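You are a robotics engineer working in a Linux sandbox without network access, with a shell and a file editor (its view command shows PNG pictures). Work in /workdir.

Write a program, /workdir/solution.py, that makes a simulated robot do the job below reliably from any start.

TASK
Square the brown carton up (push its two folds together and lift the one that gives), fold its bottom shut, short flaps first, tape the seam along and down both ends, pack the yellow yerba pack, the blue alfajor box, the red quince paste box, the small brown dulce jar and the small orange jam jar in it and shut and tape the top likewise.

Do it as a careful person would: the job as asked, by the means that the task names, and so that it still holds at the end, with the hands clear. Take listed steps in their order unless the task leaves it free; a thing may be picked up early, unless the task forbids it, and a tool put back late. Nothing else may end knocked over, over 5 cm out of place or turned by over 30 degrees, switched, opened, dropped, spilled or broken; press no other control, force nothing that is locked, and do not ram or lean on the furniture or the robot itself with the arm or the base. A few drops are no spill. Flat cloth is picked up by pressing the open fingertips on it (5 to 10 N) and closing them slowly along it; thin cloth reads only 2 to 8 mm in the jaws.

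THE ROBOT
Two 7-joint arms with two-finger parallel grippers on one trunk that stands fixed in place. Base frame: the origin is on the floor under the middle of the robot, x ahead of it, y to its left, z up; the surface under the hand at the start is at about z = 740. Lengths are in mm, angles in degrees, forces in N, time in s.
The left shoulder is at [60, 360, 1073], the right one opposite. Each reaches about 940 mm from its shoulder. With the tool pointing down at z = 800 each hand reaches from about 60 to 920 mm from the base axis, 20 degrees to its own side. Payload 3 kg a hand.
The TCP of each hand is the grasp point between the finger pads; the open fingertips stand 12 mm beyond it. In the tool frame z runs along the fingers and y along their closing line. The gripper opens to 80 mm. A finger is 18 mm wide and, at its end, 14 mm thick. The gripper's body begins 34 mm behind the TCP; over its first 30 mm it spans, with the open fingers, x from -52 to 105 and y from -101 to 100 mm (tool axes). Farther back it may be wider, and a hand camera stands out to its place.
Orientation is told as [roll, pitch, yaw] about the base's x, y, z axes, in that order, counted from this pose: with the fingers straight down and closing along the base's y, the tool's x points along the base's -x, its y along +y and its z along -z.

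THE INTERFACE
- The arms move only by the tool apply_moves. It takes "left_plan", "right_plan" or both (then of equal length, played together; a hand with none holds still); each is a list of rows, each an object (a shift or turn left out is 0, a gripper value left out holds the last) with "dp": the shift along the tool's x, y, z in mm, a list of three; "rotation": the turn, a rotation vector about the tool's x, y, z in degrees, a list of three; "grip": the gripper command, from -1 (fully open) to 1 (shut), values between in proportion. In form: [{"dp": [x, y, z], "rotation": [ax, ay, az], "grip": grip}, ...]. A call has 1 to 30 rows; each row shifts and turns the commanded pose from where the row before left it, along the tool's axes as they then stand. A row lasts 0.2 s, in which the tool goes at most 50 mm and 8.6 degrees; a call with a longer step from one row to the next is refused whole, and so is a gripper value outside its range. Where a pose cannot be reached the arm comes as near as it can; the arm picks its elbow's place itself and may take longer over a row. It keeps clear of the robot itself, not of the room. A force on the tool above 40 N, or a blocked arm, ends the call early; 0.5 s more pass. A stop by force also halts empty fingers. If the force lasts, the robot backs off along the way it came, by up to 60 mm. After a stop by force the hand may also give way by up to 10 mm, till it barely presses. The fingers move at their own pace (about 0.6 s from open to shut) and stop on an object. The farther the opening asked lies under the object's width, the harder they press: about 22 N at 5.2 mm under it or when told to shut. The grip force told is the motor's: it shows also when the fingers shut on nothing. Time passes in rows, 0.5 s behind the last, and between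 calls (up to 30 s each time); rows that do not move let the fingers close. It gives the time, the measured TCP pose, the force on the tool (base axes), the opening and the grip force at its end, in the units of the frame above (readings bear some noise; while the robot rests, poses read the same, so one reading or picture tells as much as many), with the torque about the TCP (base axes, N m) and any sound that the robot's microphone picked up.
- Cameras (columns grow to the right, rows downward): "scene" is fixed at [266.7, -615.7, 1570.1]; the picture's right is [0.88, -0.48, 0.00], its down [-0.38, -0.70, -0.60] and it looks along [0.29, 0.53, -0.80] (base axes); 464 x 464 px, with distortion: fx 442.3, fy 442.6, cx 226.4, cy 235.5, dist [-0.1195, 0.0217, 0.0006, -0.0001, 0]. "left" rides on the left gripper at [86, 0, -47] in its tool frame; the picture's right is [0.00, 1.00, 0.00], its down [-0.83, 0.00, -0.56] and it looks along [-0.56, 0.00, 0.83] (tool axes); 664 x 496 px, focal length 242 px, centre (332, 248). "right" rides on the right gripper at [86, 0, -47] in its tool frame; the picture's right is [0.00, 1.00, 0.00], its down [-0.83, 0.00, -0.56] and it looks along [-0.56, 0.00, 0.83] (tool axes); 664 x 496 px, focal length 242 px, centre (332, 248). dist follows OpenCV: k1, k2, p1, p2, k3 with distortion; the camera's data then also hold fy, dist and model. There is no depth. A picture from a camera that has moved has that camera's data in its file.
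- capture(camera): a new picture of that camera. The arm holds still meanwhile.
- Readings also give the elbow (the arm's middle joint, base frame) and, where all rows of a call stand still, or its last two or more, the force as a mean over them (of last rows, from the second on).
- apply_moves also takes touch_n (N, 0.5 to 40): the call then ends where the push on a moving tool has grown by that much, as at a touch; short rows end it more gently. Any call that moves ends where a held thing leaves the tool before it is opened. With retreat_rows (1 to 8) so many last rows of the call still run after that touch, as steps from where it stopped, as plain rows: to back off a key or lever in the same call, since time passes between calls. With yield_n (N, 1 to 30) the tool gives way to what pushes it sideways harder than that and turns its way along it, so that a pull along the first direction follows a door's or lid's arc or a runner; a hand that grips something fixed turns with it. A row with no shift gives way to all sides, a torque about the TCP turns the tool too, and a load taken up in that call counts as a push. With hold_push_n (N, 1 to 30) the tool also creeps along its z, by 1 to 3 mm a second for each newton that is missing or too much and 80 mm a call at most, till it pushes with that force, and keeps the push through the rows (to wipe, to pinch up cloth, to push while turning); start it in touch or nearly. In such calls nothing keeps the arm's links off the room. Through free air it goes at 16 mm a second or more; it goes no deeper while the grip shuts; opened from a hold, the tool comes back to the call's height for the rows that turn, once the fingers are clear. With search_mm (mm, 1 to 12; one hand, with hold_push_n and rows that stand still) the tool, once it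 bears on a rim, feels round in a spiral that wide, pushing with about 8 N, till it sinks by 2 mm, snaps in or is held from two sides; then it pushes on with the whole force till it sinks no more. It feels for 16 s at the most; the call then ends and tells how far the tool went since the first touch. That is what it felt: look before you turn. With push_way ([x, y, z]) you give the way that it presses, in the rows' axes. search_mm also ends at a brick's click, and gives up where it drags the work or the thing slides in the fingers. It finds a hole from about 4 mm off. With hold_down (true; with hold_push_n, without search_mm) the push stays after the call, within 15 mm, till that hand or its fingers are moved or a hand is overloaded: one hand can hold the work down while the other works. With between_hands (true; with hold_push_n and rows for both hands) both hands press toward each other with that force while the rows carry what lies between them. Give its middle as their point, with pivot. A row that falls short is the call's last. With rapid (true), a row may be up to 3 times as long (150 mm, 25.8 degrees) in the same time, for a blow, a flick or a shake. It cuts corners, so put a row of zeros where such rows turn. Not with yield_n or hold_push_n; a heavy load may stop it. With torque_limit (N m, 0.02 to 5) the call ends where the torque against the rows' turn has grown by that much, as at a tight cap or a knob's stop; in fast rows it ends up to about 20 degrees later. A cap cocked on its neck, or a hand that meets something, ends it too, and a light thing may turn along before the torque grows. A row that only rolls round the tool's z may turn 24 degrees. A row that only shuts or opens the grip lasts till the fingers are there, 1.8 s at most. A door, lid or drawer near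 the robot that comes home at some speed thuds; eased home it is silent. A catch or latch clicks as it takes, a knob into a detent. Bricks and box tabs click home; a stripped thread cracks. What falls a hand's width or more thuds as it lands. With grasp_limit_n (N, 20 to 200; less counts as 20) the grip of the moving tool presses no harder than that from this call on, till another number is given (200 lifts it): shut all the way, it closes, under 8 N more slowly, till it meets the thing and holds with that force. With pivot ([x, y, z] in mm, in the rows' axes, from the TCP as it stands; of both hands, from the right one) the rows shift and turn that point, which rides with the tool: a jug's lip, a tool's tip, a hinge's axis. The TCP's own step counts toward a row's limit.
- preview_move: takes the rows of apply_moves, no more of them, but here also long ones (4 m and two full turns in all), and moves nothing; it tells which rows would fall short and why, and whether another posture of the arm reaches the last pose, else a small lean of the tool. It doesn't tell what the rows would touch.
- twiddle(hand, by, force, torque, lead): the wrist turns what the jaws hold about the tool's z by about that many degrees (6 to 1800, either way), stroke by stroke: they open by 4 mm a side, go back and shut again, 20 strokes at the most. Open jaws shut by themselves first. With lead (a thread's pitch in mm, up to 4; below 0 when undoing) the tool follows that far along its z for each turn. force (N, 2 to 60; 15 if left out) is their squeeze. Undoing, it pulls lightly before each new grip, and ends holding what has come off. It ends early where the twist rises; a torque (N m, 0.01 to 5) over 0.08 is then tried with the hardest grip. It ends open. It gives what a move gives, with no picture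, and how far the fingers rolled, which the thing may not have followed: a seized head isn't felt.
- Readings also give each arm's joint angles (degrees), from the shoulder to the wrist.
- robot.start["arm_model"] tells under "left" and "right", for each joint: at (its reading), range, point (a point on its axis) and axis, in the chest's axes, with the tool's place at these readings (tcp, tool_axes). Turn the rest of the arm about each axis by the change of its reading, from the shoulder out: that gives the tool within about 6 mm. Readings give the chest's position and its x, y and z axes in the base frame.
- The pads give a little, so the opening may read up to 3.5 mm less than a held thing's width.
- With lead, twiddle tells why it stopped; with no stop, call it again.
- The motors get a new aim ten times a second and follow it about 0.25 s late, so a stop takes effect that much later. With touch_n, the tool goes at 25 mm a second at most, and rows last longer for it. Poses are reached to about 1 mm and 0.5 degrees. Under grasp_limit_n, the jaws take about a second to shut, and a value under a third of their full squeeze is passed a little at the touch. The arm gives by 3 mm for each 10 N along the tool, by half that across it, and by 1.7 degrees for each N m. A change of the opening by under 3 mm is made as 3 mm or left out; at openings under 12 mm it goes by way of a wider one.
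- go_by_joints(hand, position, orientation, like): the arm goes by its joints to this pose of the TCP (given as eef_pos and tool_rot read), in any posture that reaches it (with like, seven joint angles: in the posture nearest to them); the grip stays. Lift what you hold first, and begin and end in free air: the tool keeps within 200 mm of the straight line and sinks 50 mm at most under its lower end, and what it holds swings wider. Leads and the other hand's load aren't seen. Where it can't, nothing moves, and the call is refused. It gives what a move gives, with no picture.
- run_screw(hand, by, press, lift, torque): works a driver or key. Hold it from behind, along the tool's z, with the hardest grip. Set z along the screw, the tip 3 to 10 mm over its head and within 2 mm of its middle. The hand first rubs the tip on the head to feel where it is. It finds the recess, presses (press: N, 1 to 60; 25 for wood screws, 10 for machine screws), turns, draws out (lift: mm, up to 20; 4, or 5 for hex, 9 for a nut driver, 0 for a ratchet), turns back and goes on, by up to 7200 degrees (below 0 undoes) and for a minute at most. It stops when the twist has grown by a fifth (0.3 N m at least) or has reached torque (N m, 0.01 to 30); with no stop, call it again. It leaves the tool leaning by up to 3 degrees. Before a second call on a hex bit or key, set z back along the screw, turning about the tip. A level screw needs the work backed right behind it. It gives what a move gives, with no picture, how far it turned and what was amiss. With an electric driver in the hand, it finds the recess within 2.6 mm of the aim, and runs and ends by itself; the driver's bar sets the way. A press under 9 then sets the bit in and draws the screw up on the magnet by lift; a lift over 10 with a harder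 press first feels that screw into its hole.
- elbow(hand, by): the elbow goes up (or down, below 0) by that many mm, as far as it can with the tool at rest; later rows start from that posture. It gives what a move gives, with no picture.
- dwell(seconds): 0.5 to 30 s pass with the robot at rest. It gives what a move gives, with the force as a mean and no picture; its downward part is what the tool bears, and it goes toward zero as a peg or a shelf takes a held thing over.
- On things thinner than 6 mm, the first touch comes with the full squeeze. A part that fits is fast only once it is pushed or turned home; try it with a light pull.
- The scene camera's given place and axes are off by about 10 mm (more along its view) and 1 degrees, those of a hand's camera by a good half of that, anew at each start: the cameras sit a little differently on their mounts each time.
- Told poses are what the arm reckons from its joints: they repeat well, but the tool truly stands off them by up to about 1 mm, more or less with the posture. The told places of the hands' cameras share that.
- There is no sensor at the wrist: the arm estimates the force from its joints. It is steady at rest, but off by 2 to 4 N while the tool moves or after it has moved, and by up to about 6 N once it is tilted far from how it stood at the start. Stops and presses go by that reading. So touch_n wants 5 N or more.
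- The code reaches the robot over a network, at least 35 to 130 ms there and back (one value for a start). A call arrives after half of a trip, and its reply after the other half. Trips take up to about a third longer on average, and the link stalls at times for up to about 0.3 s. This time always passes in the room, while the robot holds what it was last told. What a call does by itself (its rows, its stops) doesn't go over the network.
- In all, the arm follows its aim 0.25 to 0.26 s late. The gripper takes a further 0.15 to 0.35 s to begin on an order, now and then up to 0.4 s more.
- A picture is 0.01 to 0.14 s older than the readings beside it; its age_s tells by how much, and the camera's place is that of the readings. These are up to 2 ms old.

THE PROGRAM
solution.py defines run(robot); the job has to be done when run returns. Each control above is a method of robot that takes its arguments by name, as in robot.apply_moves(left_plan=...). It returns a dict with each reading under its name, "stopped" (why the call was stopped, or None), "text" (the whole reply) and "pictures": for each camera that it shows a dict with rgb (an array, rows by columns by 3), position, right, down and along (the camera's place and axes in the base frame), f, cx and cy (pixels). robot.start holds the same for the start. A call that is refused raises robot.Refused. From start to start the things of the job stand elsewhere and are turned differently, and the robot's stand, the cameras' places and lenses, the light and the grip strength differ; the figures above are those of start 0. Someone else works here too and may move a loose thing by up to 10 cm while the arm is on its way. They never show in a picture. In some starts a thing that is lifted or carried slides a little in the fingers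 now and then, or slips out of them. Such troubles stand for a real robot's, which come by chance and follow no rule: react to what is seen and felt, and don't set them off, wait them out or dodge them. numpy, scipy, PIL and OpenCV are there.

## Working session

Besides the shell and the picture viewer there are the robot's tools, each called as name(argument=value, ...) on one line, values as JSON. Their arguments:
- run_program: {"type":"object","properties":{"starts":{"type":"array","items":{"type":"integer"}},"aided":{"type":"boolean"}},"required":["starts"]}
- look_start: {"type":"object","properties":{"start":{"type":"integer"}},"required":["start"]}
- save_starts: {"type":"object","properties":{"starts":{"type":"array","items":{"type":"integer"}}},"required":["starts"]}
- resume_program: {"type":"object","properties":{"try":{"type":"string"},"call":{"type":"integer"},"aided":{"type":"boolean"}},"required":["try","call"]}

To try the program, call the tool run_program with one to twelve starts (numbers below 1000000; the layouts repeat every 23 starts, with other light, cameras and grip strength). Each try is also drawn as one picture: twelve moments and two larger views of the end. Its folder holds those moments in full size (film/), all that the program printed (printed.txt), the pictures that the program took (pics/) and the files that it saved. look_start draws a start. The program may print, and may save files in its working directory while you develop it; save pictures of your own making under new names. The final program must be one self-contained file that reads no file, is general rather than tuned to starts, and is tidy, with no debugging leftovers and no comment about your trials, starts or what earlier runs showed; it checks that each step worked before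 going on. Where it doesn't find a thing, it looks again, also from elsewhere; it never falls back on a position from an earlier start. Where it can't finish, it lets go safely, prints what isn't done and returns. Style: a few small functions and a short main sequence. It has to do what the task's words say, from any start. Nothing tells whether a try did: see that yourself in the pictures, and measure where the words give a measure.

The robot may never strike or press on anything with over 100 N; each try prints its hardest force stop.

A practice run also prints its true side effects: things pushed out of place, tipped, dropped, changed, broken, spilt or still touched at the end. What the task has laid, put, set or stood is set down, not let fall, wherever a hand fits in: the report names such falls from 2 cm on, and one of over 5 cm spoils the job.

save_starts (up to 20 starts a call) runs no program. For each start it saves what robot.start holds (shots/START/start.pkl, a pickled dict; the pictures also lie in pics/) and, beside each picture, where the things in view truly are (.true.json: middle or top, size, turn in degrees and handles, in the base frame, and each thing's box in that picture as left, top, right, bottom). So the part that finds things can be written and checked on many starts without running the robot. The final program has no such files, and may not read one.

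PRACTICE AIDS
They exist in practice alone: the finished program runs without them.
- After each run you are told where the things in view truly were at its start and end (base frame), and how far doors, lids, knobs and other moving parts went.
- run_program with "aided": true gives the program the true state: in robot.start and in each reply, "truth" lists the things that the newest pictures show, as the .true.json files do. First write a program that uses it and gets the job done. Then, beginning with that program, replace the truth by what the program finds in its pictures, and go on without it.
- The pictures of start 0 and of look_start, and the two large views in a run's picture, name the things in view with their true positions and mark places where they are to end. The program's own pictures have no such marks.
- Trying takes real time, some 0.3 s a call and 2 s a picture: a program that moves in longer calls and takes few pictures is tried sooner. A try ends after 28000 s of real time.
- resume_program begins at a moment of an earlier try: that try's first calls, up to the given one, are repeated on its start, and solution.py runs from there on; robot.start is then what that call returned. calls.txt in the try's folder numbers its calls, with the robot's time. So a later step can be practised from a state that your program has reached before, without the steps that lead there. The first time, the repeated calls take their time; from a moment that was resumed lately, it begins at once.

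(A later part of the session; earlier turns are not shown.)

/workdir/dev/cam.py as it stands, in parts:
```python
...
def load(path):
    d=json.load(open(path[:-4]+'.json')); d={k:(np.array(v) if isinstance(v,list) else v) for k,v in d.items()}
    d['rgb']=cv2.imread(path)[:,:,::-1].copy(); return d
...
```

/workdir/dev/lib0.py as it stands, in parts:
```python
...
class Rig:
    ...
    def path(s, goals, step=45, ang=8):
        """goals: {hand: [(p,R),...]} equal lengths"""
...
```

```bash
cd /workdir/dev; cat aik0.py; cat lib0.py; cat mk.sh
```

```text
import numpy as np
LO=np.array([-164,-99,-164,6,-164,-33,-209.]); HI=np.array([164,99,164,174,164,179,119.])
def _n(v): return v/np.linalg.norm(v,axis=-1,keepdims=True)
def _d(a,b): return (a*b).sum(-1)
def _ang(a,b,ax): return np.degrees(np.arctan2(_d(np.cross(a,b),ax),_d(a,b)))
def postures(h,p,R,q7=np.arange(-208,119,3.)):
    """all postures (n,7), elbows (n,3), wrists (n,3) that reach the pose"""
    M=np.array([1,-1. if h=='left' else 1,1]); p=p*M; x=R[:,0]*M; z=R[:,2]*M; y=np.cross(z,x)
    S=np.array([60,-360,1073.]); t=np.radians(q7)[:,None]
    x6=-(x*np.cos(t)-y*np.sin(t)); a6=np.cross(x6,z)
    W=p-207*z-88*x6; D=W-S; r=np.linalg.norm(D,axis=1)
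    l1,l2=np.hypot(316,82.5),np.hypot(384,82.5); b1,b2=np.arctan2(82.5,316),np.arctan2(82.5,384)
    with np.errstate(invalid='ignore'):
        q4=np.degrees(2*np.pi-np.arccos((l1*l1+l2*l2-r*r)/(2*l1*l2))-(np.pi-b1-b2)*0)-180
        q4=180-np.degrees(np.arccos((l1*l1+l2*l2-r*r)/(2*l1*l2)))+np.degrees(b1+b2)
        g=np.arccos((l2*l2+r*r-l1*l1)/(2*l2*r))+b2
        e1=_n(D-a6*_d(D,a6)[:,None]); e2=np.cross(a6,e1); c=np.cos(g)*r/_d(D,e1); s=np.sqrt(1-c*c)
    out=[];E=[];Ws=[]
    for sg in (1,-1):
        a5=e1*c[:,None]+sg*e2*s[:,None]; a4=_n(np.cross(D,a5)); k=np.radians(q4)[:,None]
        a3=a5*np.cos(k)-np.cross(a4,a5)*np.sin(k); el=S+316*a3+82.5*np.cross(a4,a3)
        q5=_ang(a4,a6,a5); q6=_ang(a5,z[None],a6)
        for fl in (1,-1):
            q2=fl*np.degrees(np.arccos(np.clip(a3[:,2],-1,1))); q1=np.arctan2(fl*a3[:,1],fl*a3[:,0])
            a2=np.column_stack([-np.sin(q1),np.cos(q1),0*q1])
            out.append(np.column_stack([np.degrees(q1),q2,_ang(a2,a4,a3),q4,q5,q6,q7]));E.append(el*M);Ws.append(W*M)
    Q=np.vstack(out);E=np.vstack(E);Ws=np.vstack(Ws)
    ok=((Q>LO)&(Q<HI)).all(1)
    return Q[ok],E[ok],Ws[ok]
def margin(Q): return np.minimum(Q-LO,HI-Q).min(-1)
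import numpy as np, cv2, time, json, os, pickle
from scipy.spatial.transform import Rotation as Rot
R0 = np.diag([-1.0, 1.0, -1.0])
Z = np.array([0, 0, 1.0])
def unit(v):
    v = np.asarray(v, float); return v / np.linalg.norm(v)
def rpy2R(a): return Rot.from_euler('xyz', a, degrees=True).as_matrix() @ R0
def R2rpy(R): return Rot.from_matrix(R @ R0).as_euler('xyz', degrees=True)
def turn(axis, deg): return Rot.from_rotvec(unit(axis) * np.radians(deg)).as_matrix()
def frame(z, x):
    z = unit(z); x = np.asarray(x, float); x = unit(x - z * (x @ z)); return np.column_stack([x, np.cross(z, x), z])
def look_pose(campos, target, upish):
    al = unit(np.asarray(target, float) - campos)
    dn = unit(-np.asarray(upish, float) + al * (np.asarray(upish, float) @ al))
    rt = np.cross(dn, al)
    C = np.column_stack([rt, dn, al])
    Ct = np.column_stack([[0, 1, 0], unit([-0.827, 0, -0.562]), unit([-0.562, 0, 0.827])])
    R = C @ Ct.T
    return np.asarray(campos, float) - R @ np.array([86, 0, -47.0]), R
class Rig:
    def __init__(s, robot):
        s.r = robot; s.last = robot.start; s.n = 0
        s.aim = {h: s.pose(h) for h in ('left', 'right')}
    def pose(s, h): return np.array(s.last[h + '_eef_pos'], float), rpy2R(s.last[h + '_tool_rot'])
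    def force(s, h): return np.array(s.last[h + '_wrist_force'], float)
    def take(s, rep):
        s.n += 1
        if 'left_eef_pos' in rep: s.last = rep
        return rep
    def rows(s, h, poses, start=None):
        p, R = start or s.aim[h]; out = []
        for q, Q in poses:
            out.append({'dp': (R.T @ (q - p)).tolist(), 'rotation': np.degrees(Rot.from_matrix(R.T @ Q).as_rotvec()).tolist()})
            p, R = q, Q
        return out
    def path(s, goals, step=45, ang=8):
        """goals: {hand: [(p,R),...]} equal lengths"""
        cur = {h: s.aim[h] for h in goals}; out = {h: [] for h in goals}
        for k in range(len(next(iter(goals.values())))):
            n = 1; seg = {}
            for h in goals:
                p, R = cur[h]; q, Q = goals[h][k]
                q = p if q is None else np.asarray(q, float); Q = R if Q is None else Q
                rv = Rot.from_matrix(R.T @ Q).as_rotvec()
                n = max(n, int(np.ceil(np.linalg.norm(q - p) / step)), int(np.ceil(np.degrees(np.linalg.norm(rv)) / ang)))
                seg[h] = (p, R, q, rv); cur[h] = (q, Q)
            for h, (p, R, q, rv) in seg.items():
                out[h] += [(p + (q - p) * i / n, R @ Rot.from_rotvec(rv * i / n).as_matrix()) for i in range(1, n + 1)]
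        return out
    def move(s, left=None, right=None, step=45, ang=8, grip=None, **kw):
        goals = {h: (g if isinstance(g, list) else [g]) for h, g in (('left', left), ('right', right)) if g is not None}
        P = s.path(goals, step, ang); n = len(next(iter(P.values())))
        for i in range(0, n, 30):
            plans = {h + '_plan': s.rows(h, P[h][i:i + 30]) for h in P}
            for pl in plans.values():
                for r in pl:
                    d = np.linalg.norm(r['dp']); a = np.linalg.norm(r['rotation'])
                    if d > 49.5: r['dp'] = [x * 49.5 / d for x in r['dp']]
                    if a > 8.5: r['rotation'] = [x * 8.5 / a for x in r['rotation']]
                if grip is not None: pl[0]['grip'] = grip
            rep = s.take(s.r.apply_moves(**plans, **kw))
            for h in P: s.aim[h] = P[h][i:i + 30][-1]
            if rep['stopped']:
                for h in P: s.aim[h] = s.pose(h)
                print('  STOP', s.n, rep['stopped']); break
        for h in P:
            e = np.linalg.norm(s.pose(h)[0] - P[h][-1][0])
            ea = np.degrees(Rot.from_matrix(s.pose(h)[1].T @ P[h][-1][1]).magnitude())
            if e > 12 or ea > 4:
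                s.aim[h] = s.pose(h); print('  short', s.n, h, round(e, 1), round(ea, 1), s.last[h + '_joint angles'])
        return rep
    def grip(s, h, mm, **kw):
        hs = [h] if isinstance(h, str) else h
        return s.take(s.r.apply_moves(**{k + '_plan': [{'grip': float(np.clip(1 - mm / 40, -1, 1))}] for k in hs}, **kw))
    def cap(s, c):
        rep = s.take(s.r.capture(camera=c)); return rep['pictures'][c]
    def show(s, tag=''):
        L = s.last
        print(f"[{s.n}] {tag} t={L['time']}", *[f"| {h[0]} {L[h+'_eef_pos']} {L[h+'_tool_rot']} F{L[h+'_wrist_force']} o{L[h+'_opening']}" for h in ('left', 'right')])
def truth(rep, name):
    for t in rep.get('truth', []):
        if t['name'] == name: return t
def state(rep, tag=''):
    out = []
    for t in rep.get('truth', []):
        n = t['name']
        if n == 'brown carton': out.append(f"C{t['centre']} y{t['yaw']} t{t['tilt']}")
        elif n.startswith('brown carton') and 'now' in t: out.append(''.join(w[0] for w in n.split()[2:]).replace('bb','Bb').replace('bt','Bt') + f"={t['now']:.0f}")
        elif n == 'red tape gun': out.append(f"G{t['centre']} y{t['yaw']} t{t['tilt']}")
    print('   T', tag, ' '.join(out))
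def down(yaw): return rpy2R([0, 0, yaw])
def variant():
    p = '/workdir/dev/variant.txt'; k = int(open(p).read()); open(p, 'w').write(str(k + 1)); return k
def brief(rep):
    T = {t['name']: t for t in rep.get('truth', [])}; c = T.get('brown carton', {})
    th = [T[n]['now'] for n in ('brown carton left wall', 'brown carton right wall') if n in T] + [180 - T[n]['now'] for n in ('brown carton back wall',) if n in T]
    return f"th={th[0] if th else None} tilt={c.get('tilt')} C={c.get('centre')}"
def gunline(rep):
    t = truth(rep, 'red tape gun')
    return t and f"G{t['centre']} y{t['yaw']} t{t['tilt']} h{t.get('handles')} " + str({k: v for k, v in t.items() if k not in ('name','centre','yaw','tilt','handles','size','foot_top_z')})
ROLLER = np.array([141.5, -50.5, 0])

def best_q(h, p, R, near=None):
    Q, E, W = postures(h, p, R)
    sc = np.minimum(margin(Q), 35) + 0.03 * (E[:, 2] - 1073) - 0.1 * np.abs(Q[:, 2]) - 0.05 * np.abs(Q[:, 0])
    if near is not None: sc = sc - 0.05 * np.abs(Q - near).max(1)
    return Q[np.argmax(sc)]
def joints_to(g, h, p, R, like=None):
    like = best_q(h, p, R) if like is None else like
    rep = g.take(g.r.go_by_joints(hand=h, position=[float(x) for x in p], orientation=[float(x) for x in R2rpy(R)], like=[float(x) for x in like]))
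    g.aim[h] = (np.array(p, float), R) if not rep['stopped'] else g.pose(h)
    if rep['stopped']: print('  STOP', rep['stopped'])
    return rep
def names(rep): return [t['name'] for t in rep.get('truth', [])]
#!/bin/sh
cd /workdir; cat dev/aik0.py dev/lib0.py "$@" > solution.py
```

```bash
cd /workdir/dev; for f in gun0.py flap0.py tape0.py e11.py clamp0.py e12.py e13.py e14.py e15.py e16.py e17.py; do echo "#### $f"; cat $f; done
```

```text
#### gun0.py
Tg = frame([0, 0, -1], [-1, 0, 0]); pg = np.array([-45, -17, 0.])
def gp(r, tilt, d=np.array([-1, 0, 0.])):
    zg = np.cross(Z, d); G = turn(zg, tilt) @ np.column_stack([-Z, -d, zg])
    return (np.array(r, float) + G @ (pg - ROLLER), G @ Tg)
def slip(g, rep):
    t = truth(rep, 'red tape gun')
    if not t: return ''
    p, R = g.pose('right'); return 'gun in tool %s' % np.round(R.T @ (np.array(t['centre']) - p), 0)
#### flap0.py
def flaps(rep):
    out = []
    for t in rep.get('truth', []):
        n = t['name']
        if n == 'brown carton': out.append(f"C{[round(x) for x in t['centre']]} y{t['yaw']:.0f} t{t['tilt']}")
        elif n == 'brown carton left wall': out.append(f"w={t['now']:.0f}")
        elif n.startswith('brown carton') and n.endswith('flap'): out.append(n.split()[3][0].upper() + n.split()[2][0] + f"={t['now']:.0f}")
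    return ' '.join(sorted(out))
def FF(g): return f"{g.force('left').round(0)} {g.force('right').round(0)}"
def short_pose(c, e, s, cam, r, phi, lam=22, mu=20, H=919):
    n = np.cross(Z, e); f = np.radians(phi)
    P = np.array([c[0], c[1], H]) + s * e * 121.5 + r * (-s * np.sin(f) * e + np.cos(f) * Z) + 2 * (s * np.cos(f) * e + np.sin(f) * Z) - cam * n * 10
    R = turn(n, s * mu) @ turn(e, cam * lam) @ frame(-Z, cam * n)
    k = np.sign(R[:, 1] @ (-s * e))
    return P - R @ np.array([-7, k * 50, 11.]), R
def long_pose(c, e, s, r, phi, mu=30, H=923, along=0):
    n = np.cross(Z, e) * s; f = np.radians(phi)
    P = np.array([c[0], c[1], H]) + e * along + n * 81.75 + r * (-np.sin(f) * n + np.cos(f) * Z) + 2 * (np.cos(f) * n + np.sin(f) * Z)
    R = turn(np.cross(Z, n), mu) @ frame(-Z, n)
    k = np.clip((phi - 30) / 60, 0, 1)
    return P - R @ np.array([-9 + 16 * k, 0, 11.]), R
#### tape0.py
c1 = np.array([528, -190.5, 0.]); e = turn(Z, 32) @ np.array([1, 0, 0.]); n = np.cross(Z, e)
def loc(F): return np.round([F @ e, F @ n, F[2]], 0)
def heard(rep): return [l for l in rep['text'].splitlines() if l.startswith('heard')] or ''
def go(g, a, z, tilt=0, step=5, nn=0):
    rep = g.move(right=gp(c1 + e * a + Z * z + n * nn, tilt, -e), step=step)
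    print(round(a), round(z), tilt, loc(g.force('right')), loc(g.force('left')), flaps(rep).replace('Bl=90 Br=90', '')[:42], slip(g, rep)[12:], heard(rep))
    return rep
def view(g, a, nn, z, ta, tz):
    joints_to(g, 'left', *look_pose(c1 + e * a + n * nn + Z * z, c1 + e * ta + Z * tz, Z)); return g.r.capture(camera='left')
#### e11.py
def run(robot):
    g = Rig(robot)
    t = truth(robot.start, 'brown carton'); C = np.array([*t['centre'][:2], 740.]); a = np.radians(t['yaw'])
    u = np.array([np.cos(a), np.sin(a), 0]); v = np.cross(Z, u)
    def tipL(uu, z, lean=0, d=7.):
        R = turn(v, -lean) @ frame(-Z, -u); return (C + u * uu + Z * z - R @ np.array([-9, 0, d]), R)
    def tipR(uu, z, lean=0, d=7.):
        R = turn(v, lean) @ frame(-Z, u); return (C + u * uu + Z * z - R @ np.array([-9, 0, d]), R)
    g.move(left=tipL(-135, 120), right=tipR(295, 120, -14), grip=-0.25)
    g.move(left=tipL(-130, 20, 5), right=tipR(292, 20, -14), step=30)
    g.move(left=tipL(-130, 8, 5), right=tipR(292, 7, -14), step=4)
    robot.capture(camera='right')
    rep = g.move(left=tipL(-117, 8, 5), right=tipR(277, 7, -14), step=5)
    rep = g.move(left=tipL(-111, 8, 5), right=tipR(271, 19, -14), step=3); print(brief(rep))
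    def conf(th, tilt, ub):
        r = np.radians(th); b = np.radians(tilt)
        B = np.array([ub, 3.5]); A = B + 240 * np.array([-np.cos(b), np.sin(b)]); Cc = B + 160 * np.array([np.cos(r - b), np.sin(r - b)])
        return A, Cc
    K = [(15, 0, 120, 5, -10, 5, 7), (30, 0, 120, 5, -5, 2, 7), (45, 3, 120, 8, 0, 0, 7), (60, 12, 120, 15, 5, -1, 7), (75, 22, 120, 28, 15, -2, 7), (90, 30, 120, 38, 25, -2, 8), (105, 35, 120, 42, 30, -3, 9), (118, 38, 120, 46, 35, -3, 10),
         (130, 40, 110, 52, 38, -3, 10), (140, 42, 100, 57, 40, -3, 10), (133, 48, 80, 50, 42, -3, 10), (125, 55, 60, 40, 45, -3, 10), (118, 62, 45, 32, 47, -3, 10), (112, 70, 30, 22, 48, -3, 10), (106, 80, 20, 12, 50, -3, 10)]
    for th, tilt, ub, ll, lr, sq, d in K:
        A, Cc = conf(th, tilt, ub); e = unit(Cc - A) * sq
        rep = g.move(left=tipL(A[0] + e[0], A[1] + e[1] + 4 * (th < 40), ll, d), right=tipR(Cc[0] - e[0], Cc[1] - e[1], lr, d), step=6); print(th, tilt, g.force('left'), g.force('right'), brief(rep))
        if th in (140, 106): robot.capture(camera='right'); robot.capture(camera='left'); robot.capture(camera='scene')
    def strut(tilt, pen):
        b = np.radians(tilt); A = np.array([20, 3.5]) + (243 - pen) * np.array([-np.cos(b), np.sin(b)]); return tipL(A[0], A[1], 92 - tilt, 12)
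    rep = g.move(left=strut(80, 2), step=3); print(g.force('left'), brief(rep))
    for d in (5, 12, 25, 60):
        rep = g.move(right=tipR(Cc[0] + d, Cc[1] - min(d, 15), lr, 10), step=5); print(d, g.force('left'), brief(rep))
    for tilt in (85, 90, 95):
        rep = g.move(left=strut(tilt, 2), step=5); print(tilt, g.force('left'), brief(rep))
    robot.capture(camera='left')
    rep = g.move(left=[strut(90, 2), strut(90, -30)], step=5); print(brief(rep))
    rep = robot.dwell(seconds=3); print(brief(rep))
    state(robot.capture(camera='scene'))
#### clamp0.py
def clamp_poses(c, yaw, psi, half, gam=0):
    """c: point midway between the contacts; psi=0: cameras up"""
    a = turn(Z, yaw) @ np.array([0, 1., 0]); up = turn(a, psi) @ Z; out = {}
    for h, s in (('left', 1), ('right', -1)):
        R = frame(-s * a * np.cos(np.radians(gam)) - up * np.sin(np.radians(gam)), up)
        out[h] = (np.asarray(c, float) + s * a * half - R @ np.array([9, 0, 12.]) + up * 9, R)
    return out
def seq(L): return {h: [x[h] for x in L] for h in ('left', 'right')}
def jj(g): print('    q', g.last['left_joint angles'], g.last['right_joint angles'])
def pose_line(rep):
    out = []
    for t in rep.get('truth', []):
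        n = t['name']
        if n == 'brown carton': out.append(f"C{t['centre']} y{t['yaw']} t{t['tilt']}")
        elif n.startswith('brown carton') and 'now' in t: out.append(''.join(w[0] for w in n.split()[2:]).replace('bb','Bb').replace('bt','Bt') + f"={t['now']:.0f}")
    return ' '.join(sorted(out))
#### e12.py
def run(robot):
    g = Rig(robot)
    c = np.array([560, -313 + 7, 891.])
    g.move(left=(g.pose('left')[0] + [0, 120, 0], None), right=(g.pose('right')[0] + [0, -20, 160], None), grip=-0.25)
    P = clamp_poses(c + Z * 90, 0, -90, 170)
    for h in P: joints_to(g, h, *P[h])
    jj(g)
    g.move(**seq([clamp_poses(c, 0, -90, 140), clamp_poses(c, 0, -90, 105)]))
    robot.capture(camera='left'); robot.capture(camera='right'); rep = robot.capture(camera='scene')
    for half in (88, 83, 79.5):
        rep = g.move(**clamp_poses(c, 0, -90, half), step=4); print(half, g.force('left'), g.force('right'), pose_line(rep))
    rep = g.move(**clamp_poses(c + Z * 70, 0, -90, half), step=15); print(g.force('left'), g.force('right'), pose_line(rep))
    m1 = np.array([560, -306, 935.]); m2 = np.array([560, -230, 935.])
    def at(m, psi): return clamp_poses(m + turn([0, 1, 0], psi + 90) @ Z * 28, 0, psi, half)
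    rep = g.move(**seq([at(m1 + (m2 - m1) * f, -90 + 90 * f) for f in np.linspace(0, 1, 14)])); print(g.force('left'), g.force('right'), pose_line(rep)); jj(g)
    c = m2 + [28, 0, 0]; c[2] = 880
    rep = g.move(**clamp_poses(c, 0, 0, half), step=20); c[2] = 870
    rep = g.move(**clamp_poses(c, 0, 0, half), step=3); print(g.force('left'), g.force('right'), pose_line(rep))
    robot.capture(camera='scene')
    rep = g.move(**clamp_poses(c, 0, 0, 100), step=4); print(g.force('left'), g.force('right'), pose_line(rep))
    rep = g.move(**seq([clamp_poses(c, 0, 0, 130), clamp_poses(c + Z * 200, 0, 0, 170, 20)])); jj(g)
    robot.capture(camera='left'); robot.capture(camera='right'); rep = robot.capture(camera='scene'); print(pose_line(rep))
#### e13.py
def run(robot):
    g = Rig(robot)
    robot.capture(camera='scene')
    def tipn(p, lean):
        R = turn([1, 0, 0], -lean) @ down(90); return (np.array(p, float) - R @ np.array([9, 0, 12.]), R)
    def tipb(p, lean):
        R = turn([1, 0, 0], -lean) @ down(90); R = turn([1, 0, 0], lean) @ down(-90); return (np.array(p, float) - R @ np.array([-9, 0, 12.]), R)
    def tipc(p, lean):
        R = turn([1, 0, 0], lean) @ down(0); return (np.array(p, float) - R @ np.array([0, -14, 12.]), R)
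    def press(f, p, lean, N, grip):
        g.move(right=f((*p, 800), lean), grip=grip); g.move(right=f((*p, 760), lean), step=10)
        F0 = np.array(robot.dwell(seconds=0.6)['right_wrist_force']); F = []
        for z in np.arange(753, 735, -1.5):
            g.move(right=f((*p, z), lean), step=3); F.append(round((g.force('right') - F0)[2], 1))
            if F[-1] > N: break
        print(f.__name__, 'lean', lean, 'z', z, F); return z, F0
    g.move(left=(np.array([560, -170, 800.]), down(-90)), grip=-1); g.move(left=(np.array([560, -170, 762.]), down(-90)), step=10)
    g.move(left=(np.array([560, -170, 750.]), down(-90)), step=2)
    for f, lean, grip in ((tipc, 10, 1), (tipc, 22, 1), (tipb, 25, -0.25), (tipb, 35, -0.25), (tipb, 42, -0.25), (tipb, 50, -0.25)):
        z, F0 = press(f, (560, -440), lean, 10, grip); out = []
        for dy in (12, 0):
            rep = g.move(right=f((560, -440 + dy, z), lean), step=2); out.append((g.force('right') - F0).round(1))
        print('   ', *out)
        if lean == 50: robot.capture(camera='right'); robot.capture(camera='left')
        g.move(right=f((560, -440, 800), lean))
#### e14.py
def run(robot):
    g = Rig(robot)
    c0 = np.array([541, -191, 0.]); c1 = np.array([490, -190, 0.])
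    def at(f, z): 
        T = turn(Z, 50 + 25 * f); return (c0 + (c1 - c0) * f + T @ np.array([0, 81, z]), T @ down(0))
    g.move(left=[at(0, 1030), at(0, 985)], step=25); g.grip('left', 0)
    rep = g.move(left=[at(f, 986) for f in np.linspace(0, 1, 8)], step=15); print(FF(g), flaps(rep))
    g.grip('left', 30); g.move(left=at(1, 1080))
    rep = robot.capture(camera='left'); print(flaps(rep))
    e = turn(Z, 75) @ np.array([1, 0, 0.])
    def both(r, phi, dz=0, **k): return {h: (lambda p, R: (p + Z * dz, R))(*short_pose(c1, e, s, 1, r, phi, lam=0, mu=30)) for h, s in (('left', 1), ('right', -1))}
    g.move(**both(60, -30, 120), grip=-1)
    g.move(**both(60, -30), step=25); jj(g); print(FF(g))
    robot.capture(camera='scene')
    for phi in (0, 15, 30, 50, 70, 90):
        rep = g.move(**both(55 if phi < 40 else 48, phi), step=7); print(phi, FF(g), flaps(rep))
    robot.capture(camera='scene')
    rep = g.move(**seq([both(48, p) for p in (70, 50, 30, 10)]), step=7); print('back', FF(g), flaps(rep))
    rep = g.move(**seq([both(48, p) for p in (30, 50, 70, 90)] + [both(47, 105)]), step=7); print(105, FF(g), flaps(rep))
    rep = g.move(**both(45, 120), step=5); print(120, FF(g), flaps(rep))
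    rep = g.move(**seq([both(48, p) for p in (100, 70, 50, 30)] + [both(58, 30, 100)]), step=10); print('back', FF(g), flaps(rep))
    print(flaps(robot.dwell(seconds=10)))
    print(flaps(robot.capture(camera='scene')))
#### e15.py
def run(robot):
    g = Rig(robot)
    c1 = np.array([489, -187, 0.]); e = turn(Z, 76) @ np.array([1, 0, 0.])
    def both(r, phi, dz=0, **k): return {h: (lambda p, R: (p + Z * dz, R))(*long_pose(c1, e, s, r, phi)) for h, s in (('left', 1), ('right', -1))}
    g.move(left=(g.pose('left')[0] + [0, 40, 110], None), right=(g.pose('right')[0] + [0, -40, 110], None))
    g.move(left=(g.pose('left')[0] + [0, 120, 30], None), right=(g.pose('right')[0] + [60, -120, 50], None), grip=-0.5)
    P = both(60, -25, 130)
    for h in ('right', 'left'): joints_to(g, h, *P[h])
    g.move(**both(60, -25), step=25); jj(g); print(FF(g))
    robot.capture(camera='scene')
    for phi in (0, 15, 30, 50, 70, 85, 90, 94):
        rep = g.move(**both(55 if phi < 40 else 48, phi), step=7); print(phi, FF(g), flaps(rep))
        if rep['stopped']: return
    robot.capture(camera='scene'); jj(g)
    for i in range(1): rep = g.take(robot.dwell(seconds=20)); print('dwell', FF(g), flaps(rep))
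    rep = g.move(**seq([both(48, p) for p in (70, 50, 30)] + [both(58, 20, 100)]), step=10); print('back', FF(g), flaps(rep))
    print(flaps(robot.capture(camera='scene')))
#### e16.py
def run(robot):
    g = Rig(robot)
    c0 = np.array([489, -187, 0.]); c1 = np.array([530, -190, 0.]); e = turn(Z, 32) @ np.array([1, 0, 0.])
    def both(r, phi, dz=0, **k): return {h: (lambda p, R: (p + Z * dz, R))(*long_pose(c1, e, s, r, phi)) for h, s in (('left', 1), ('right', -1))}
    g.move(left=(g.pose('left')[0] + [0, 40, 110], None), right=(g.pose('right')[0] + [0, -40, 110], None))
    g.move(left=(g.pose('left')[0] + [0, 20, 30], None), right=(g.pose('right')[0] + [60, -200, 50], None), grip=0)
    def at(f, z): 
        T = turn(Z, 76 - 44 * f); return (c0 + (c1 - c0) * f + T @ np.array([0, 81, z]), T @ down(0))
    g.move(left=[at(0, 1080), at(0, 1030), at(0, 985)], step=25); g.grip('left', 0)
    rep = g.move(left=[at(f, 986) for f in np.linspace(0, 1, 12)], step=15); print(FF(g), flaps(rep))
    g.grip('left', 30); g.move(left=at(1, 1080))
    P = both(60, -25, 130)
    for h in ('left', 'right'): joints_to(g, h, *P[h])
    g.move(**both(60, -25), step=25, grip=-0.5)
    rep = g.move(**seq([both(55 if phi < 40 else 48, phi) for phi in (0, 15, 30, 50, 70, 85, 94)]), step=7); print(FF(g), flaps(rep))
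    robot.dwell(seconds=10)
    rep = g.move(**seq([both(48, p) for p in (70, 50, 30)] + [both(58, 20, 100), both(120, -50, 100)]), step=15); print('back', FF(g), flaps(rep))
    joints_to(g, 'right', *look_pose(np.array([520, -560, 1020.]), [540, -560, 740], [-1, 0, 0]))
    t = truth(robot.capture(camera='right'), 'red tape gun')
    c = np.array(t['centre']); G = turn(Z, t['yaw']); P = c + G @ pg; R = G @ Tg
    g.move(right=(P + Z * 60, R), grip=-0.3); g.move(right=(P, R), step=15); g.grip('right', 0)
    g.move(right=(P + Z * 300, R), step=30)
    RL = down(32); H = c1 - e * 70
    joints_to(g, 'left', H + Z * 1060, RL)
    g.move(left=(H + Z * 990, RL), grip=-0.25); rep = g.move(left=(H + Z * 934, RL), step=6); print(FF(g), flaps(rep))
    rep = g.move(left=(H + Z * 931, RL), step=6); print(FF(g), flaps(rep))
    joints_to(g, 'right', *gp(c1 + e * 160 + Z * 1000, 0, -e)); jj(g)
    rep = g.move(right=gp(c1 + e * 150 + Z * 878, 0, -e), step=20); print(FF(g), flaps(rep), slip(g, rep))
    robot.capture(camera='left'); robot.capture(camera='right'); rep = robot.capture(camera='scene'); print(names(rep))
#### e17.py
def run(robot):
    g = Rig(robot)
    g.aim['left'] = (np.array([530, -190, 931.]) - e * 70, down(32)); g.aim['right'] = gp(np.array([530, -190, 878]) + e * 150, 0, -e)
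    g.move(left=(g.aim['left'][0] - Z * 5, None), step=3)
    g.move(right=gp(c1 + e * 145 + Z * 870, 0, -e), step=5)
    for a in (134, 132, 130, 128): go(g, a, 870, step=2)
    for z in (880, 900, 915): go(g, 128, z)
    for t in (15, 30, 45, 60, 75, 90): go(g, 120 + 8 * np.cos(np.radians(t)) + 0, 921 + 13.5 * np.sin(np.radians(t)), step=3)
    for a in (110, 30): rep = go(g, a, 934.5, step=8)
    rep = g.move(left=(g.aim['left'][0] + Z * 60 - e * 20, None), step=15); print(flaps(rep))
    rep = g.move(left=(g.aim['left'][0] + Z * 40 + n * 150, None), grip=-1)
    print(flaps(view(g, 260, 200, 980, 100, 890)))
```

View /workdir/start0/pics/000_scene.png

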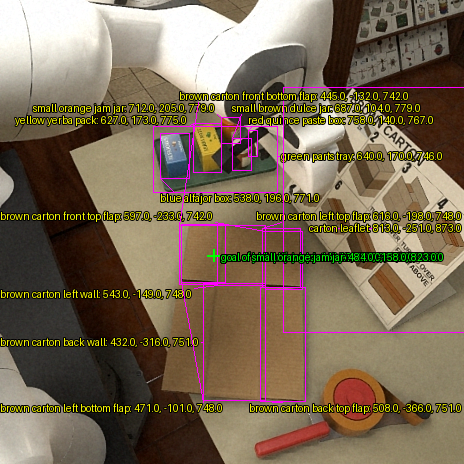

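```bash
cd /workdir/dev; cat k2.py; cat aik.py | tail -8; cat v.py; cat cam.py; cat lay.py; tail -5 ../runs/031_start2/calls.txt; cat ../runs/031_start2/printed.txt | tail -20
```

```text
import sys; sys.path.insert(0,'/workdir/dev')
from aik import *
from lib0 import unit,turn,frame,Z,ROLLER
def gunpose(r,tilt,d,Tg,pg):
    zg=np.cross(Z,d); G=turn(zg,tilt)@np.column_stack([-Z,-d,zg]); return np.array(r)+G@(pg-ROLLER),G@Tg
def chain(h,poses,jump=28):
    best=None
    for p,R in poses:
        Q,E,W=postures(h,p,R,np.arange(-208,119,4.))
        if len(Q)==0: return -1,None
        m=margin(Q)
        base=np.hypot(W[:,0]-60,np.abs(W[:,1])-360)
        m=np.minimum(m,(base-170)/3); m=np.minimum(m,(E[:,2]-950)/4)
        if best is None: best=m; hist=[(Q,None)]
        else:
            D=np.abs(Q[:,None]-Qp[None]).max(2); c=np.where(D<jump,best[None],-1); hist.append((Q,c.argmax(1))); best=np.minimum(m,c.max(1))
        Qp=Q
    i=best.argmax(); b=best[i]; path=[]
    for Q,bk in hist[::-1]:
        path.append(Q[i]); i=bk[i] if bk is not None else 0
    return b,np.array(path[::-1])
def run(c,al,top,Tg,pg,t0=0,t1=55):
    d=np.array([-np.cos(np.radians(al)),np.sin(np.radians(al)),0]); c=np.array([*c,top])
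    K=[(-136,-50,t0),(-136,12,t0),(-60,12,t0/2+5),(0,12,10),(60,12,20),(124,12,35),(136,0,45),(136,-30,t1),(136,-60,t1)]
    P=[]
    for a,b in zip(K,K[1:]):
        for f in (0,.33,.66): k=np.array(a)*(1-f)+np.array(b)*f; P.append(gunpose(c+d*k[0]+Z*k[1],k[2],d,Tg,pg))
    return chain('right',P)
if __name__=='__main__':
    pg=np.array([-45,-17,0.]); l=np.radians(35)
    for name,Tg in (('B',frame([0,0,-1],[-1,0,0])),('A0',frame([0,0,-1],[1,0,0])),('A35',frame([np.sin(l),0,-np.cos(l)],[np.cos(l),0,np.sin(l)]))):
        print(name,'alpha:',list(range(-120,121,20)))
        for x in (350,400,450,500,550,600,650,700):
            print(x,' '.join('%3d/%-3d'%tuple(run((x,-150),al,top,Tg,pg)[0] for top in (921,843)) for al in range(-120,121,20)))
    return Q[ok],E[ok],Ws[ok]
def margin(Q): return np.minimum(Q-LO,HI-Q).min(-1)
if __name__=='__main__':
    from kin import *
    np.set_printoptions(suppress=True,precision=1,linewidth=200)
    for A in (L,Rr):
        for q in ([10,20,-30,120,40,50,-60],[-40,-30,50,100,-100,10,40]):
            p,R,_,P=A.fk(np.radians(q)); Q,E,W=postures(A.h,p,R,np.array([float(q[6])])); print(q,P[3],P[4]); print(np.c_[Q,E,W])
#!/usr/bin/env python3
"""v.py out cols scale files... ; file spec: path[:x0,y0,x1,y1][@r]"""
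import sys,cv2,numpy as np,os
out,cols,sc=sys.argv[1],int(sys.argv[2]),float(sys.argv[3])
ims=[]
for f in sys.argv[4:]:
    rot=f.endswith('@r'); f=f[:-2] if rot else f
    box=None
    if ':' in f: f,b=f.split(':'); box=[int(x) for x in b.split(',')]
    im=cv2.imread(f)
    if box: im=im[box[1]:box[3],box[0]:box[2]]
    if rot: im=im[::-1,::-1]
    im=cv2.resize(np.ascontiguousarray(im),None,fx=sc,fy=sc,interpolation=cv2.INTER_CUBIC if sc>1 else cv2.INTER_AREA)
    cv2.putText(im,os.path.basename(f)[:-4],(3,14),0,0.5,(0,255,255),1)
    ims.append(im)
H=max(i.shape[0] for i in ims);W=max(i.shape[1] for i in ims)
ims=[cv2.copyMakeBorder(i,0,H-i.shape[0],0,W-i.shape[1],0) for i in ims]
while len(ims)%cols: ims.append(np.zeros_like(ims[0]))
cv2.imwrite(out,np.vstack([np.hstack(ims[r:r+cols]) for r in range(0,len(ims),cols)]))
import json,cv2,numpy as np
def load(path):
    d=json.load(open(path[:-4]+'.json')); d={k:(np.array(v) if isinstance(v,list) else v) for k,v in d.items()}
    d['rgb']=cv2.imread(path)[:,:,::-1].copy(); return d
def project(c,P):
    P=np.asarray(P,float)-c['position']; z=P@c['along']; x=P@c['right']/z; y=P@c['down']/z
    if 'dist' in c and c['dist'] is not None:
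        k1,k2,p1,p2,k3=c['dist']; r=x*x+y*y; s=1+k1*r+k2*r*r+k3*r**3
        x,y=x*s+2*p1*x*y+p2*(r+2*x*x), y*s+p1*(r+2*y*y)+2*p2*x*y
    return np.stack([c['cx']+c['f']*x,c['cy']+c.get('fy',c['f'])*y],-1)
def ortho(c,o,ex,ey,xr,yr,res,grid=10):
    xs=np.arange(xr[0],xr[1],res); ys=np.arange(yr[1],yr[0],-res)
    P=np.asarray(o,float)+xs[None,:,None]*np.asarray(ex,float)+ys[:,None,None]*np.asarray(ey,float)
    uv=(project(c,P)-0.5).astype(np.float32)
    im=cv2.remap(c['rgb'],uv[...,0],uv[...,1],cv2.INTER_CUBIC)
    if grid:
        ov=im.copy()
        for x in np.arange(np.ceil(xr[0]/grid)*grid,xr[1],grid):
            i=int(round((x-xr[0])/res)); cv2.line(ov,(i,0),(i,im.shape[0]),(0,255,255),1)
        for y in np.arange(np.ceil(yr[0]/grid)*grid,yr[1],grid):
            i=int(round((yr[1]-y)/res)); cv2.line(ov,(0,i),(im.shape[1],i),(0,255,255),1)
        im=cv2.addWeighted(im,0.75,ov,0.25,0)
        for x in np.arange(np.ceil(xr[0]/grid/2)*grid*2,xr[1],grid*2):
            cv2.putText(im,'%d'%x,(int((x-xr[0])/res)+1,10),0,0.35,(255,255,255),1)
        for y in np.arange(np.ceil(yr[0]/grid/2)*grid*2,yr[1],grid*2):
            cv2.putText(im,'%d'%y,(1,int((yr[1]-y)/res)-2),0,0.35,(255,255,255),1)
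    return im
def save(p,im): cv2.imwrite(p,im[:,:,::-1])
import json,glob,numpy as np,cv2,os
def things(s):
    T={}
    for f in glob.glob(f'/workdir/shots/{s}/pics/*.true.json'):
        for t in json.load(open(f))['things']: T[t['name']]=t
    f=f'/workdir/runs/006_start{s}/T.json'
    if os.path.exists(f):
        J=json.load(open(f))
        for t in (J.values() if isinstance(J,dict) else J): T.setdefault(t['name'],t)
    return T
if __name__=='__main__':
    tiles=[]
    for s in range(23):
        T=things(s); im=np.full((250,330,3),255,np.uint8)
        def px(p): return (int(round((450-p[1])/4)),int(round((1050-p[0])/4)))
        def rect(c,yaw,x0,x1,y0,y1,col):
            a=np.radians(yaw);u=np.array([np.cos(a),np.sin(a)]);v=np.array([-u[1],u[0]])
            cv2.polylines(im,[np.array([px(np.array(c[:2])+u*x+v*y) for x,y in ((x0,y0),(x1,y0),(x1,y1),(x0,y1))])],True,col,1)
        for x in range(200,1001,200): cv2.line(im,px((x,450)),px((x,-900)),(230,230,230))
        cv2.line(im,px((0,0)),px((1100,0)),(230,230,230))
        for y in (360,-360): cv2.circle(im,px((60,y)),15,(0,0,0),1)
        row=[s]
        for n,t in T.items():
            if n=='brown carton': rect(t['centre'],t['yaw'],-120,280,-130,130,(0,80,160)); row.append(('C',t['centre'][:2],t['yaw']))
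            elif n in('green parts tray','carton leaflet','red tape gun','yellow yerba pack','blue alfajor box','red quince paste box','small brown dulce jar','small orange jam jar'):
                a,b=t['size'][:2]; rect(t['centre'],t['yaw'],-a/2,a/2,-b/2,b/2,{'g':(0,150,0),'c':(150,0,150),'r':(0,0,255)}.get(n[0],(200,100,0)))
                if n in('carton leaflet',): row.append((n[:3],t['centre'][:2],t['yaw']))
        cv2.putText(im,str(s),(3,14),0,0.5,(0,0,0),1); cv2.rectangle(im,(0,0),(329,249),(0,0,0)); tiles.append(im)
    tiles.append(np.zeros_like(im))
    cv2.imwrite('/workdir/dev/a.png',np.vstack([np.hstack(tiles[i:i+4]) for i in range(0,24,4)]))
182 391.4 s go_by_joints
183 391.6 s capture
184 398.2 s go_by_joints
185 398.4 s capture
186 398.6 s capture
  STOP stopped (left hand): the force on the tool passed its limit at 53 N (the readings are from after the stop); the commanded pose is now the measured one
Bb=90 Bf=90 Bl=90 Br=90 C[493, -119, 871] y-145 t90 Tf=-1 Tl=0 w=88
Bb=90 Bf=90 Bl=90 Br=90 C[493, -119, 871] y-145 t90 Tf=-1 w=88
['brown carton', 'yellow yerba pack', 'brown carton inside', 'blue alfajor box', 'red quince paste box', 'small brown dulce jar', 'small orange jam jar', 'red tape gun', 'brown carton right wall', 'brown carton right bottom flap', 'brown carton right top flap', 'brown carton front bottom flap', 'brown carton back bottom flap', 'brown carton front top flap', 'brown carton back wall', 'brown carton left bottom flap']
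{'name': 'brown carton', 'centre': [493.0, -119.0, 871.0], 'size': [240.0, 101.0, 4.0], 'yaw': -145.0, 'tilt': 90, 'foot_top_z': [821.0, 922.0]}
```

```bash
cd /workdir; python3 -c "
import json
T=json.load(open('shots/0/pics/000_scene.true.json')) if __import__('os').path.exists('shots/0/pics/000_scene.true.json') else None
print(T)
"; ls shots/0 shots/0/pics; ls runs/005_start19/pics | head -40; ls runs/031_start2 runs/031_start2/pics
```

```text
{'time_s': 0.0, 'things': [{'name': 'brown carton', 'centre': [521.0, -183.0, 742.0], 'size': [240.0, 101.0, 4.0], 'yaw': -124.0, 'tilt': 0, 'foot_top_z': [740.0, 743.0]}, {'name': 'yellow yerba pack', 'centre': [627.0, 173.0, 775.0], 'size': [115.0, 55.0, 60.0], 'yaw': 76.0, 'tilt': 0, 'foot_top_z': [745.0, 805.0], 'box': [193, 123, 221, 172]}, {'name': 'brown carton inside', 'top': [484.0, -158.0, 823.0], 'size': [228.0, 148.0], 'yaw': -124.0}, {'name': 'blue alfajor box', 'centre': [538.0, 196.0, 771.0], 'size': [110.0, 52.0, 52.0], 'yaw': 76.0, 'tilt': 0, 'foot_top_z': [745.0, 797.0], 'box': [160, 133, 189, 178]}, {'name': 'red quince paste box', 'centre': [758.0, 140.0, 767.0], 'size': [75.0, 32.0, 45.0], 'yaw': 76.0, 'tilt': 0, 'foot_top_z': [745.0, 790.0], 'box': [248, 130, 257, 156]}, {'name': 'small brown dulce jar', 'centre': [687.0, 104.0, 779.0], 'size': [51.0, 51.0, 68.0], 'yaw': 76.0, 'tilt': 0, 'foot_top_z': [745.0, 812.0], 'box': [232, 138, 251, 170]}, {'name': 'small orange jam jar', 'centre': [712.0, 205.0, 779.0], 'size': [51.0, 51.0, 68.0], 'yaw': 76.0, 'tilt': 0, 'foot_top_z': [745.0, 812.0], 'box': [221, 117, 240, 143]}, {'name': 'green parts tray', 'centre': [640.0, 170.0, 746.0], 'size': [200.0, 300.0, 13.0], 'yaw': 76.0, 'tilt': 0, 'foot_top_z': [740.0, 753.0], 'box': [153, 126, 277, 192]}, {'name':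 'brown carton left top flap', 'centre': [616.0, -198.0, 748.0], 'handles': [[643.0, -216.0, 748.0]], 'moves': 'turns', 'axis': [0.55, 0.83, -0.03], 'pivot': [582.0, -175.0, 748.0], 'now': 0.0, 'shut_open': [90.0, 0.0], 'box': [262, 228, 300, 287]}, {'name': 'brown carton front top flap', 'centre': [597.0, -233.0, 742.0], 'handles': [[624.0, -251.0, 742.0]], 'moves': 'turns', 'axis': [-0.55, -0.83, 0.0], 'pivot': [563.0, -211.0, 742.0], 'now': 0.0, 'shut_open': [90.0, 0.0], 'box': [265, 231, 302, 289]}, {'name': 'brown carton left wall', 'centre': [543.0, -149.0, 748.0], 'moves': 'turns', 'axis': [-0.83, 0.55, 0.0], 'pivot': [499.0, -216.0, 749.0], 'now': 2.0, 'shut_open': [90.0, 0.0], 'box': [217, 225, 265, 285]}, {'name': 'brown carton back top flap', 'centre': [508.0, -366.0, 751.0], 'handles': [[535.0, -384.0, 751.0]], 'moves': 'turns', 'axis': [0.55, 0.83, 0.0], 'pivot': [475.0, -344.0, 751.0], 'now': 0.0, 'shut_open': [90.0, 0.0], 'box': [260, 287, 305, 401]}, {'name': 'brown carton back wall', 'centre': [432.0, -316.0, 751.0], 'moves': 'turns', 'axis': [-0.83, 0.55, 0.0], 'pivot': [366.0, -415.0, 749.0], 'now': 178.0, 'shut_open': [90.0, 0.0], 'box': [203, 283, 265, 400]}, {'name': 'carton leaflet', 'centre': [813.0, -251.0, 873.0], 'size': [420.0, 193.0, 265.0], 'yaw': -93.0, 'tilt': 0, 'foot_top_z': [740.0, 1005.0], 'box': [283, 87, 472, 332]}, {'name': 'brown carton left bottom flap', 'centre': [471.0, -101.0, 748.0], 'handles': [[430.0, -104.0, 749.0]], 'moves': 'turns', 'axis': [-0.55, -0.83, 0.03], 'pivot': [505.0, -123.0, 748.0], 'now': 0.0, 'shut_open': [90.0, 0.0], 'box': [181, 224, 225, 282]}, {'name': 'brown carton front bottom flap', 'centre': [445.0, -132.0, 742.0], 'handles': [[440.0, -82.0, 742.0]], 'moves': 'turns', 'axis': [0.55, 0.83, 0.0], 'pivot':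 [479.0, -154.0, 742.0], 'now': 0.0, 'shut_open': [90.0, 0.0], 'box': [179, 225, 217, 284]}]}
shots/0:
pics
start.pkl

shots/0/pics:
000_left.json
000_left.png
000_left.true.json
000_right.json
000_right.png
000_right.true.json
000_scene.json
000_scene.png
000_scene.true.json
000_left.json
000_left.png
000_right.json
000_right.png
000_scene.json
000_scene.png
002_right.json
002_right.png
004_right.json
004_right.png
007_right.json
007_right.png
009_right.json
009_right.png
012_right.json
012_right.png
015_right.json
015_right.png
018_right.json
018_right.png
020_right.json
020_right.png
023_right.json
023_right.png
024_scene.json
024_scene.png
runs/031_start2:
calls.txt
film
film.png
pics
printed.txt
solution.py

runs/031_start2/pics:
224_scene.json
224_scene.png
229_left.json
229_left.png
231_left.json
231_left.png
233_left.json
233_left.png
234_scene.json
234_scene.png
```

```bash
cd /workdir; tail -8 runs/030_start2/calls.txt; cat runs/030_start2/printed.txt | tail -30; cat runs/030_start2/solution.py | sed -n '/^def run/,$p'; ls runs/030_start2/pics; ls runs/006_start2/pics
```

```text
169 373.0 s apply_moves
170 374.4 s apply_moves
171 375.7 s apply_moves
172 376.9 s apply_moves
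173 378.1 s apply_moves
174 380.0 s apply_moves
175 381.4 s apply_moves
176 381.6 s capture
Bb=90 Bf=90 Bl=90 Br=90 C[486, -120, 871] y-148 t90 Tr=0 w=88
Bb=90 Bf=90 Bl=90 C[486, -120, 871] y-148 t90 Tf=1 Tl=0 Tr=0 w=88
[-3. -1.  5.] [-0. -0.  5.] Bb=90 Bf=90 Bl=90 C[486, -120, 871] y-148 t90 Tf=1 Tl=0 Tr=0 w=88
-20 934 10 [1. 0. 4.] [-3.  1.  5.] Bb=90 Bf=90 Bl=90 C[486, -120, 871] y-148  [-45.  18.   0.] ['heard: rip, rip']
-70 934 22 [ 2. -0.  2.] [-3.  1.  5.] Bb=90 Bf=90 Bl=90 C[486, -120, 871] y-148  [-45.  17.   0.] ['heard: rip']
-115 934 35 [ 0. -2.  0.] [-4.  1.  6.] Bb=90 Bf=90 Bl=90 C[486, -120, 871] y-148  [-46.  17.   0.] ['heard: rip']
-126 934 39 [-1. -1.  4.] [-3. -0.  4.] Bb=90 Bf=90 Bl=90 C[486, -120, 871] y-148  [-46.  18.   0.] 
-132 930 45 [ 1. -0. -4.] [-2.  2.  5.] Bb=90 Bf=90 Bl=90 C[487, -120, 871] y-148  [-45.  18.   0.] 
-135 924 51 [-3. -0. -0.] [-1.  1.  5.] Bb=90 Bf=90 Bl=90 C[487, -120, 871] y-148  [-45.  17.   1.] 
-135 910 55 [-1. -1. -3.] [-1.  1.  5.] Bb=90 Bf=90 Bl=90 C[488, -120, 871] y-147  [-45.  18.  -0.] 
-135 890 55 [-2. -1. -2.] [-1.  1.  5.] Bb=90 Bf=90 Bl=90 C[488, -120, 871] y-147  [-46.  17.   0.] 
-135 870 55 [-4. -1. -2.] [-1.  1.  5.] Bb=90 Bf=90 Bl=90 C[488, -120, 871] y-147  [-46.  18.   0.] 
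-135 870 48 [-5. -0. -4.] [-1.  1.  5.] Bb=90 Bf=90  C[488, -120, 871] y-147 t90 T [-46.  17.   1.] 
-135 870 42 [-5. -1. -5.] [-0. -0.  5.] Bb=90 Bf=90  C[488, -120, 871] y-147 t90 T [-46.  17.   0.] ['heard: snap']
-135 870 38 [-5. -0. -3.] [0. 1. 5.] Bb=90 Bf=90  C[488, -120, 871] y-146 t90 T [-46.  18.   1.] 
-135 870 34 [-6. -1. -3.] [-1.  3.  6.] Bb=90 Bf=90  C[488, -120, 871] y-146 t90 T [-45.  17.   0.] 
-135 870 30 [-8. -3. -1.] [-1.  1.  6.] Bb=90 Bf=90  C[490, -119, 871] y-145 t90 T [-45.  17.   1.] 
-150 865 34 [ 2. -1. -2.] [-1.  2.  6.] Bb=90 Bf=90  C[489, -119, 871] y-145 t90 T [-46.  17.  -0.] 
-180 870 34 [ 1. -1. -3.] [-2.  2.  7.] Bb=90 Bf=90  C[489, -119, 871] y-145 t90 T [-46.  18.   0.] 
def run(robot):
    g = Rig(robot)
    g.aim['left'] = (np.array([530, -190, 931.]) - e * 70, down(32)); g.aim['right'] = gp(c1 + Z * 934.5 + e * 30, 0, -e)
    rep = g.move(left=(g.aim['left'][0] + Z * 60 - e * 20, None), step=15); print(flaps(rep))
    rep = g.move(left=(g.aim['left'][0] + Z * 40 + n * 150, None), grip=-1)
    print(flaps(view(g, 230, 230, 980, 100, 890)))
    R = turn(e, -30) @ frame(-Z, n)
    P = c1 + e * 60 + n * 62 + Z * 924.75 - R @ np.array([9, 0, 12.])
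    g.move(left=(P + n * 60 + Z * 70, R), grip=-0.5); g.move(left=(P + Z * 10, R), step=20)
    rep = g.move(left=(P - Z * 3, R), step=3); print(FF(g), flaps(rep))
    go(g, -20, 934.5, 10, 8); go(g, -70, 934.5, 22, 8); go(g, -115, 934.5, 35, 8)
    for t in (20, 50, 80): go(g, -122 - 13 * np.sin(np.radians(t)), 921.5 + 13 * np.cos(np.radians(t)), 35 + t // 5, 3)
    for z in (910, 890, 870): go(g, -135, z, 55, 5)
    robot.capture(camera='scene')
    for t in (48, 42, 38, 34, 30): go(g, -135, 870, t, 5)
    go(g, -150, 865, 34, 5); go(g, -180, 870, 34, 8)
    robot.capture(camera='scene')
195_scene.json
195_scene.png
199_left.json
199_left.png
213_scene.json
213_scene.png
221_scene.json
221_scene.png
000_left.json
000_left.png
000_right.json
000_right.png
000_scene.json
000_scene.png
002_left.json
002_left.png
003_right.json
003_right.png
004_scene.json
004_scene.png
```

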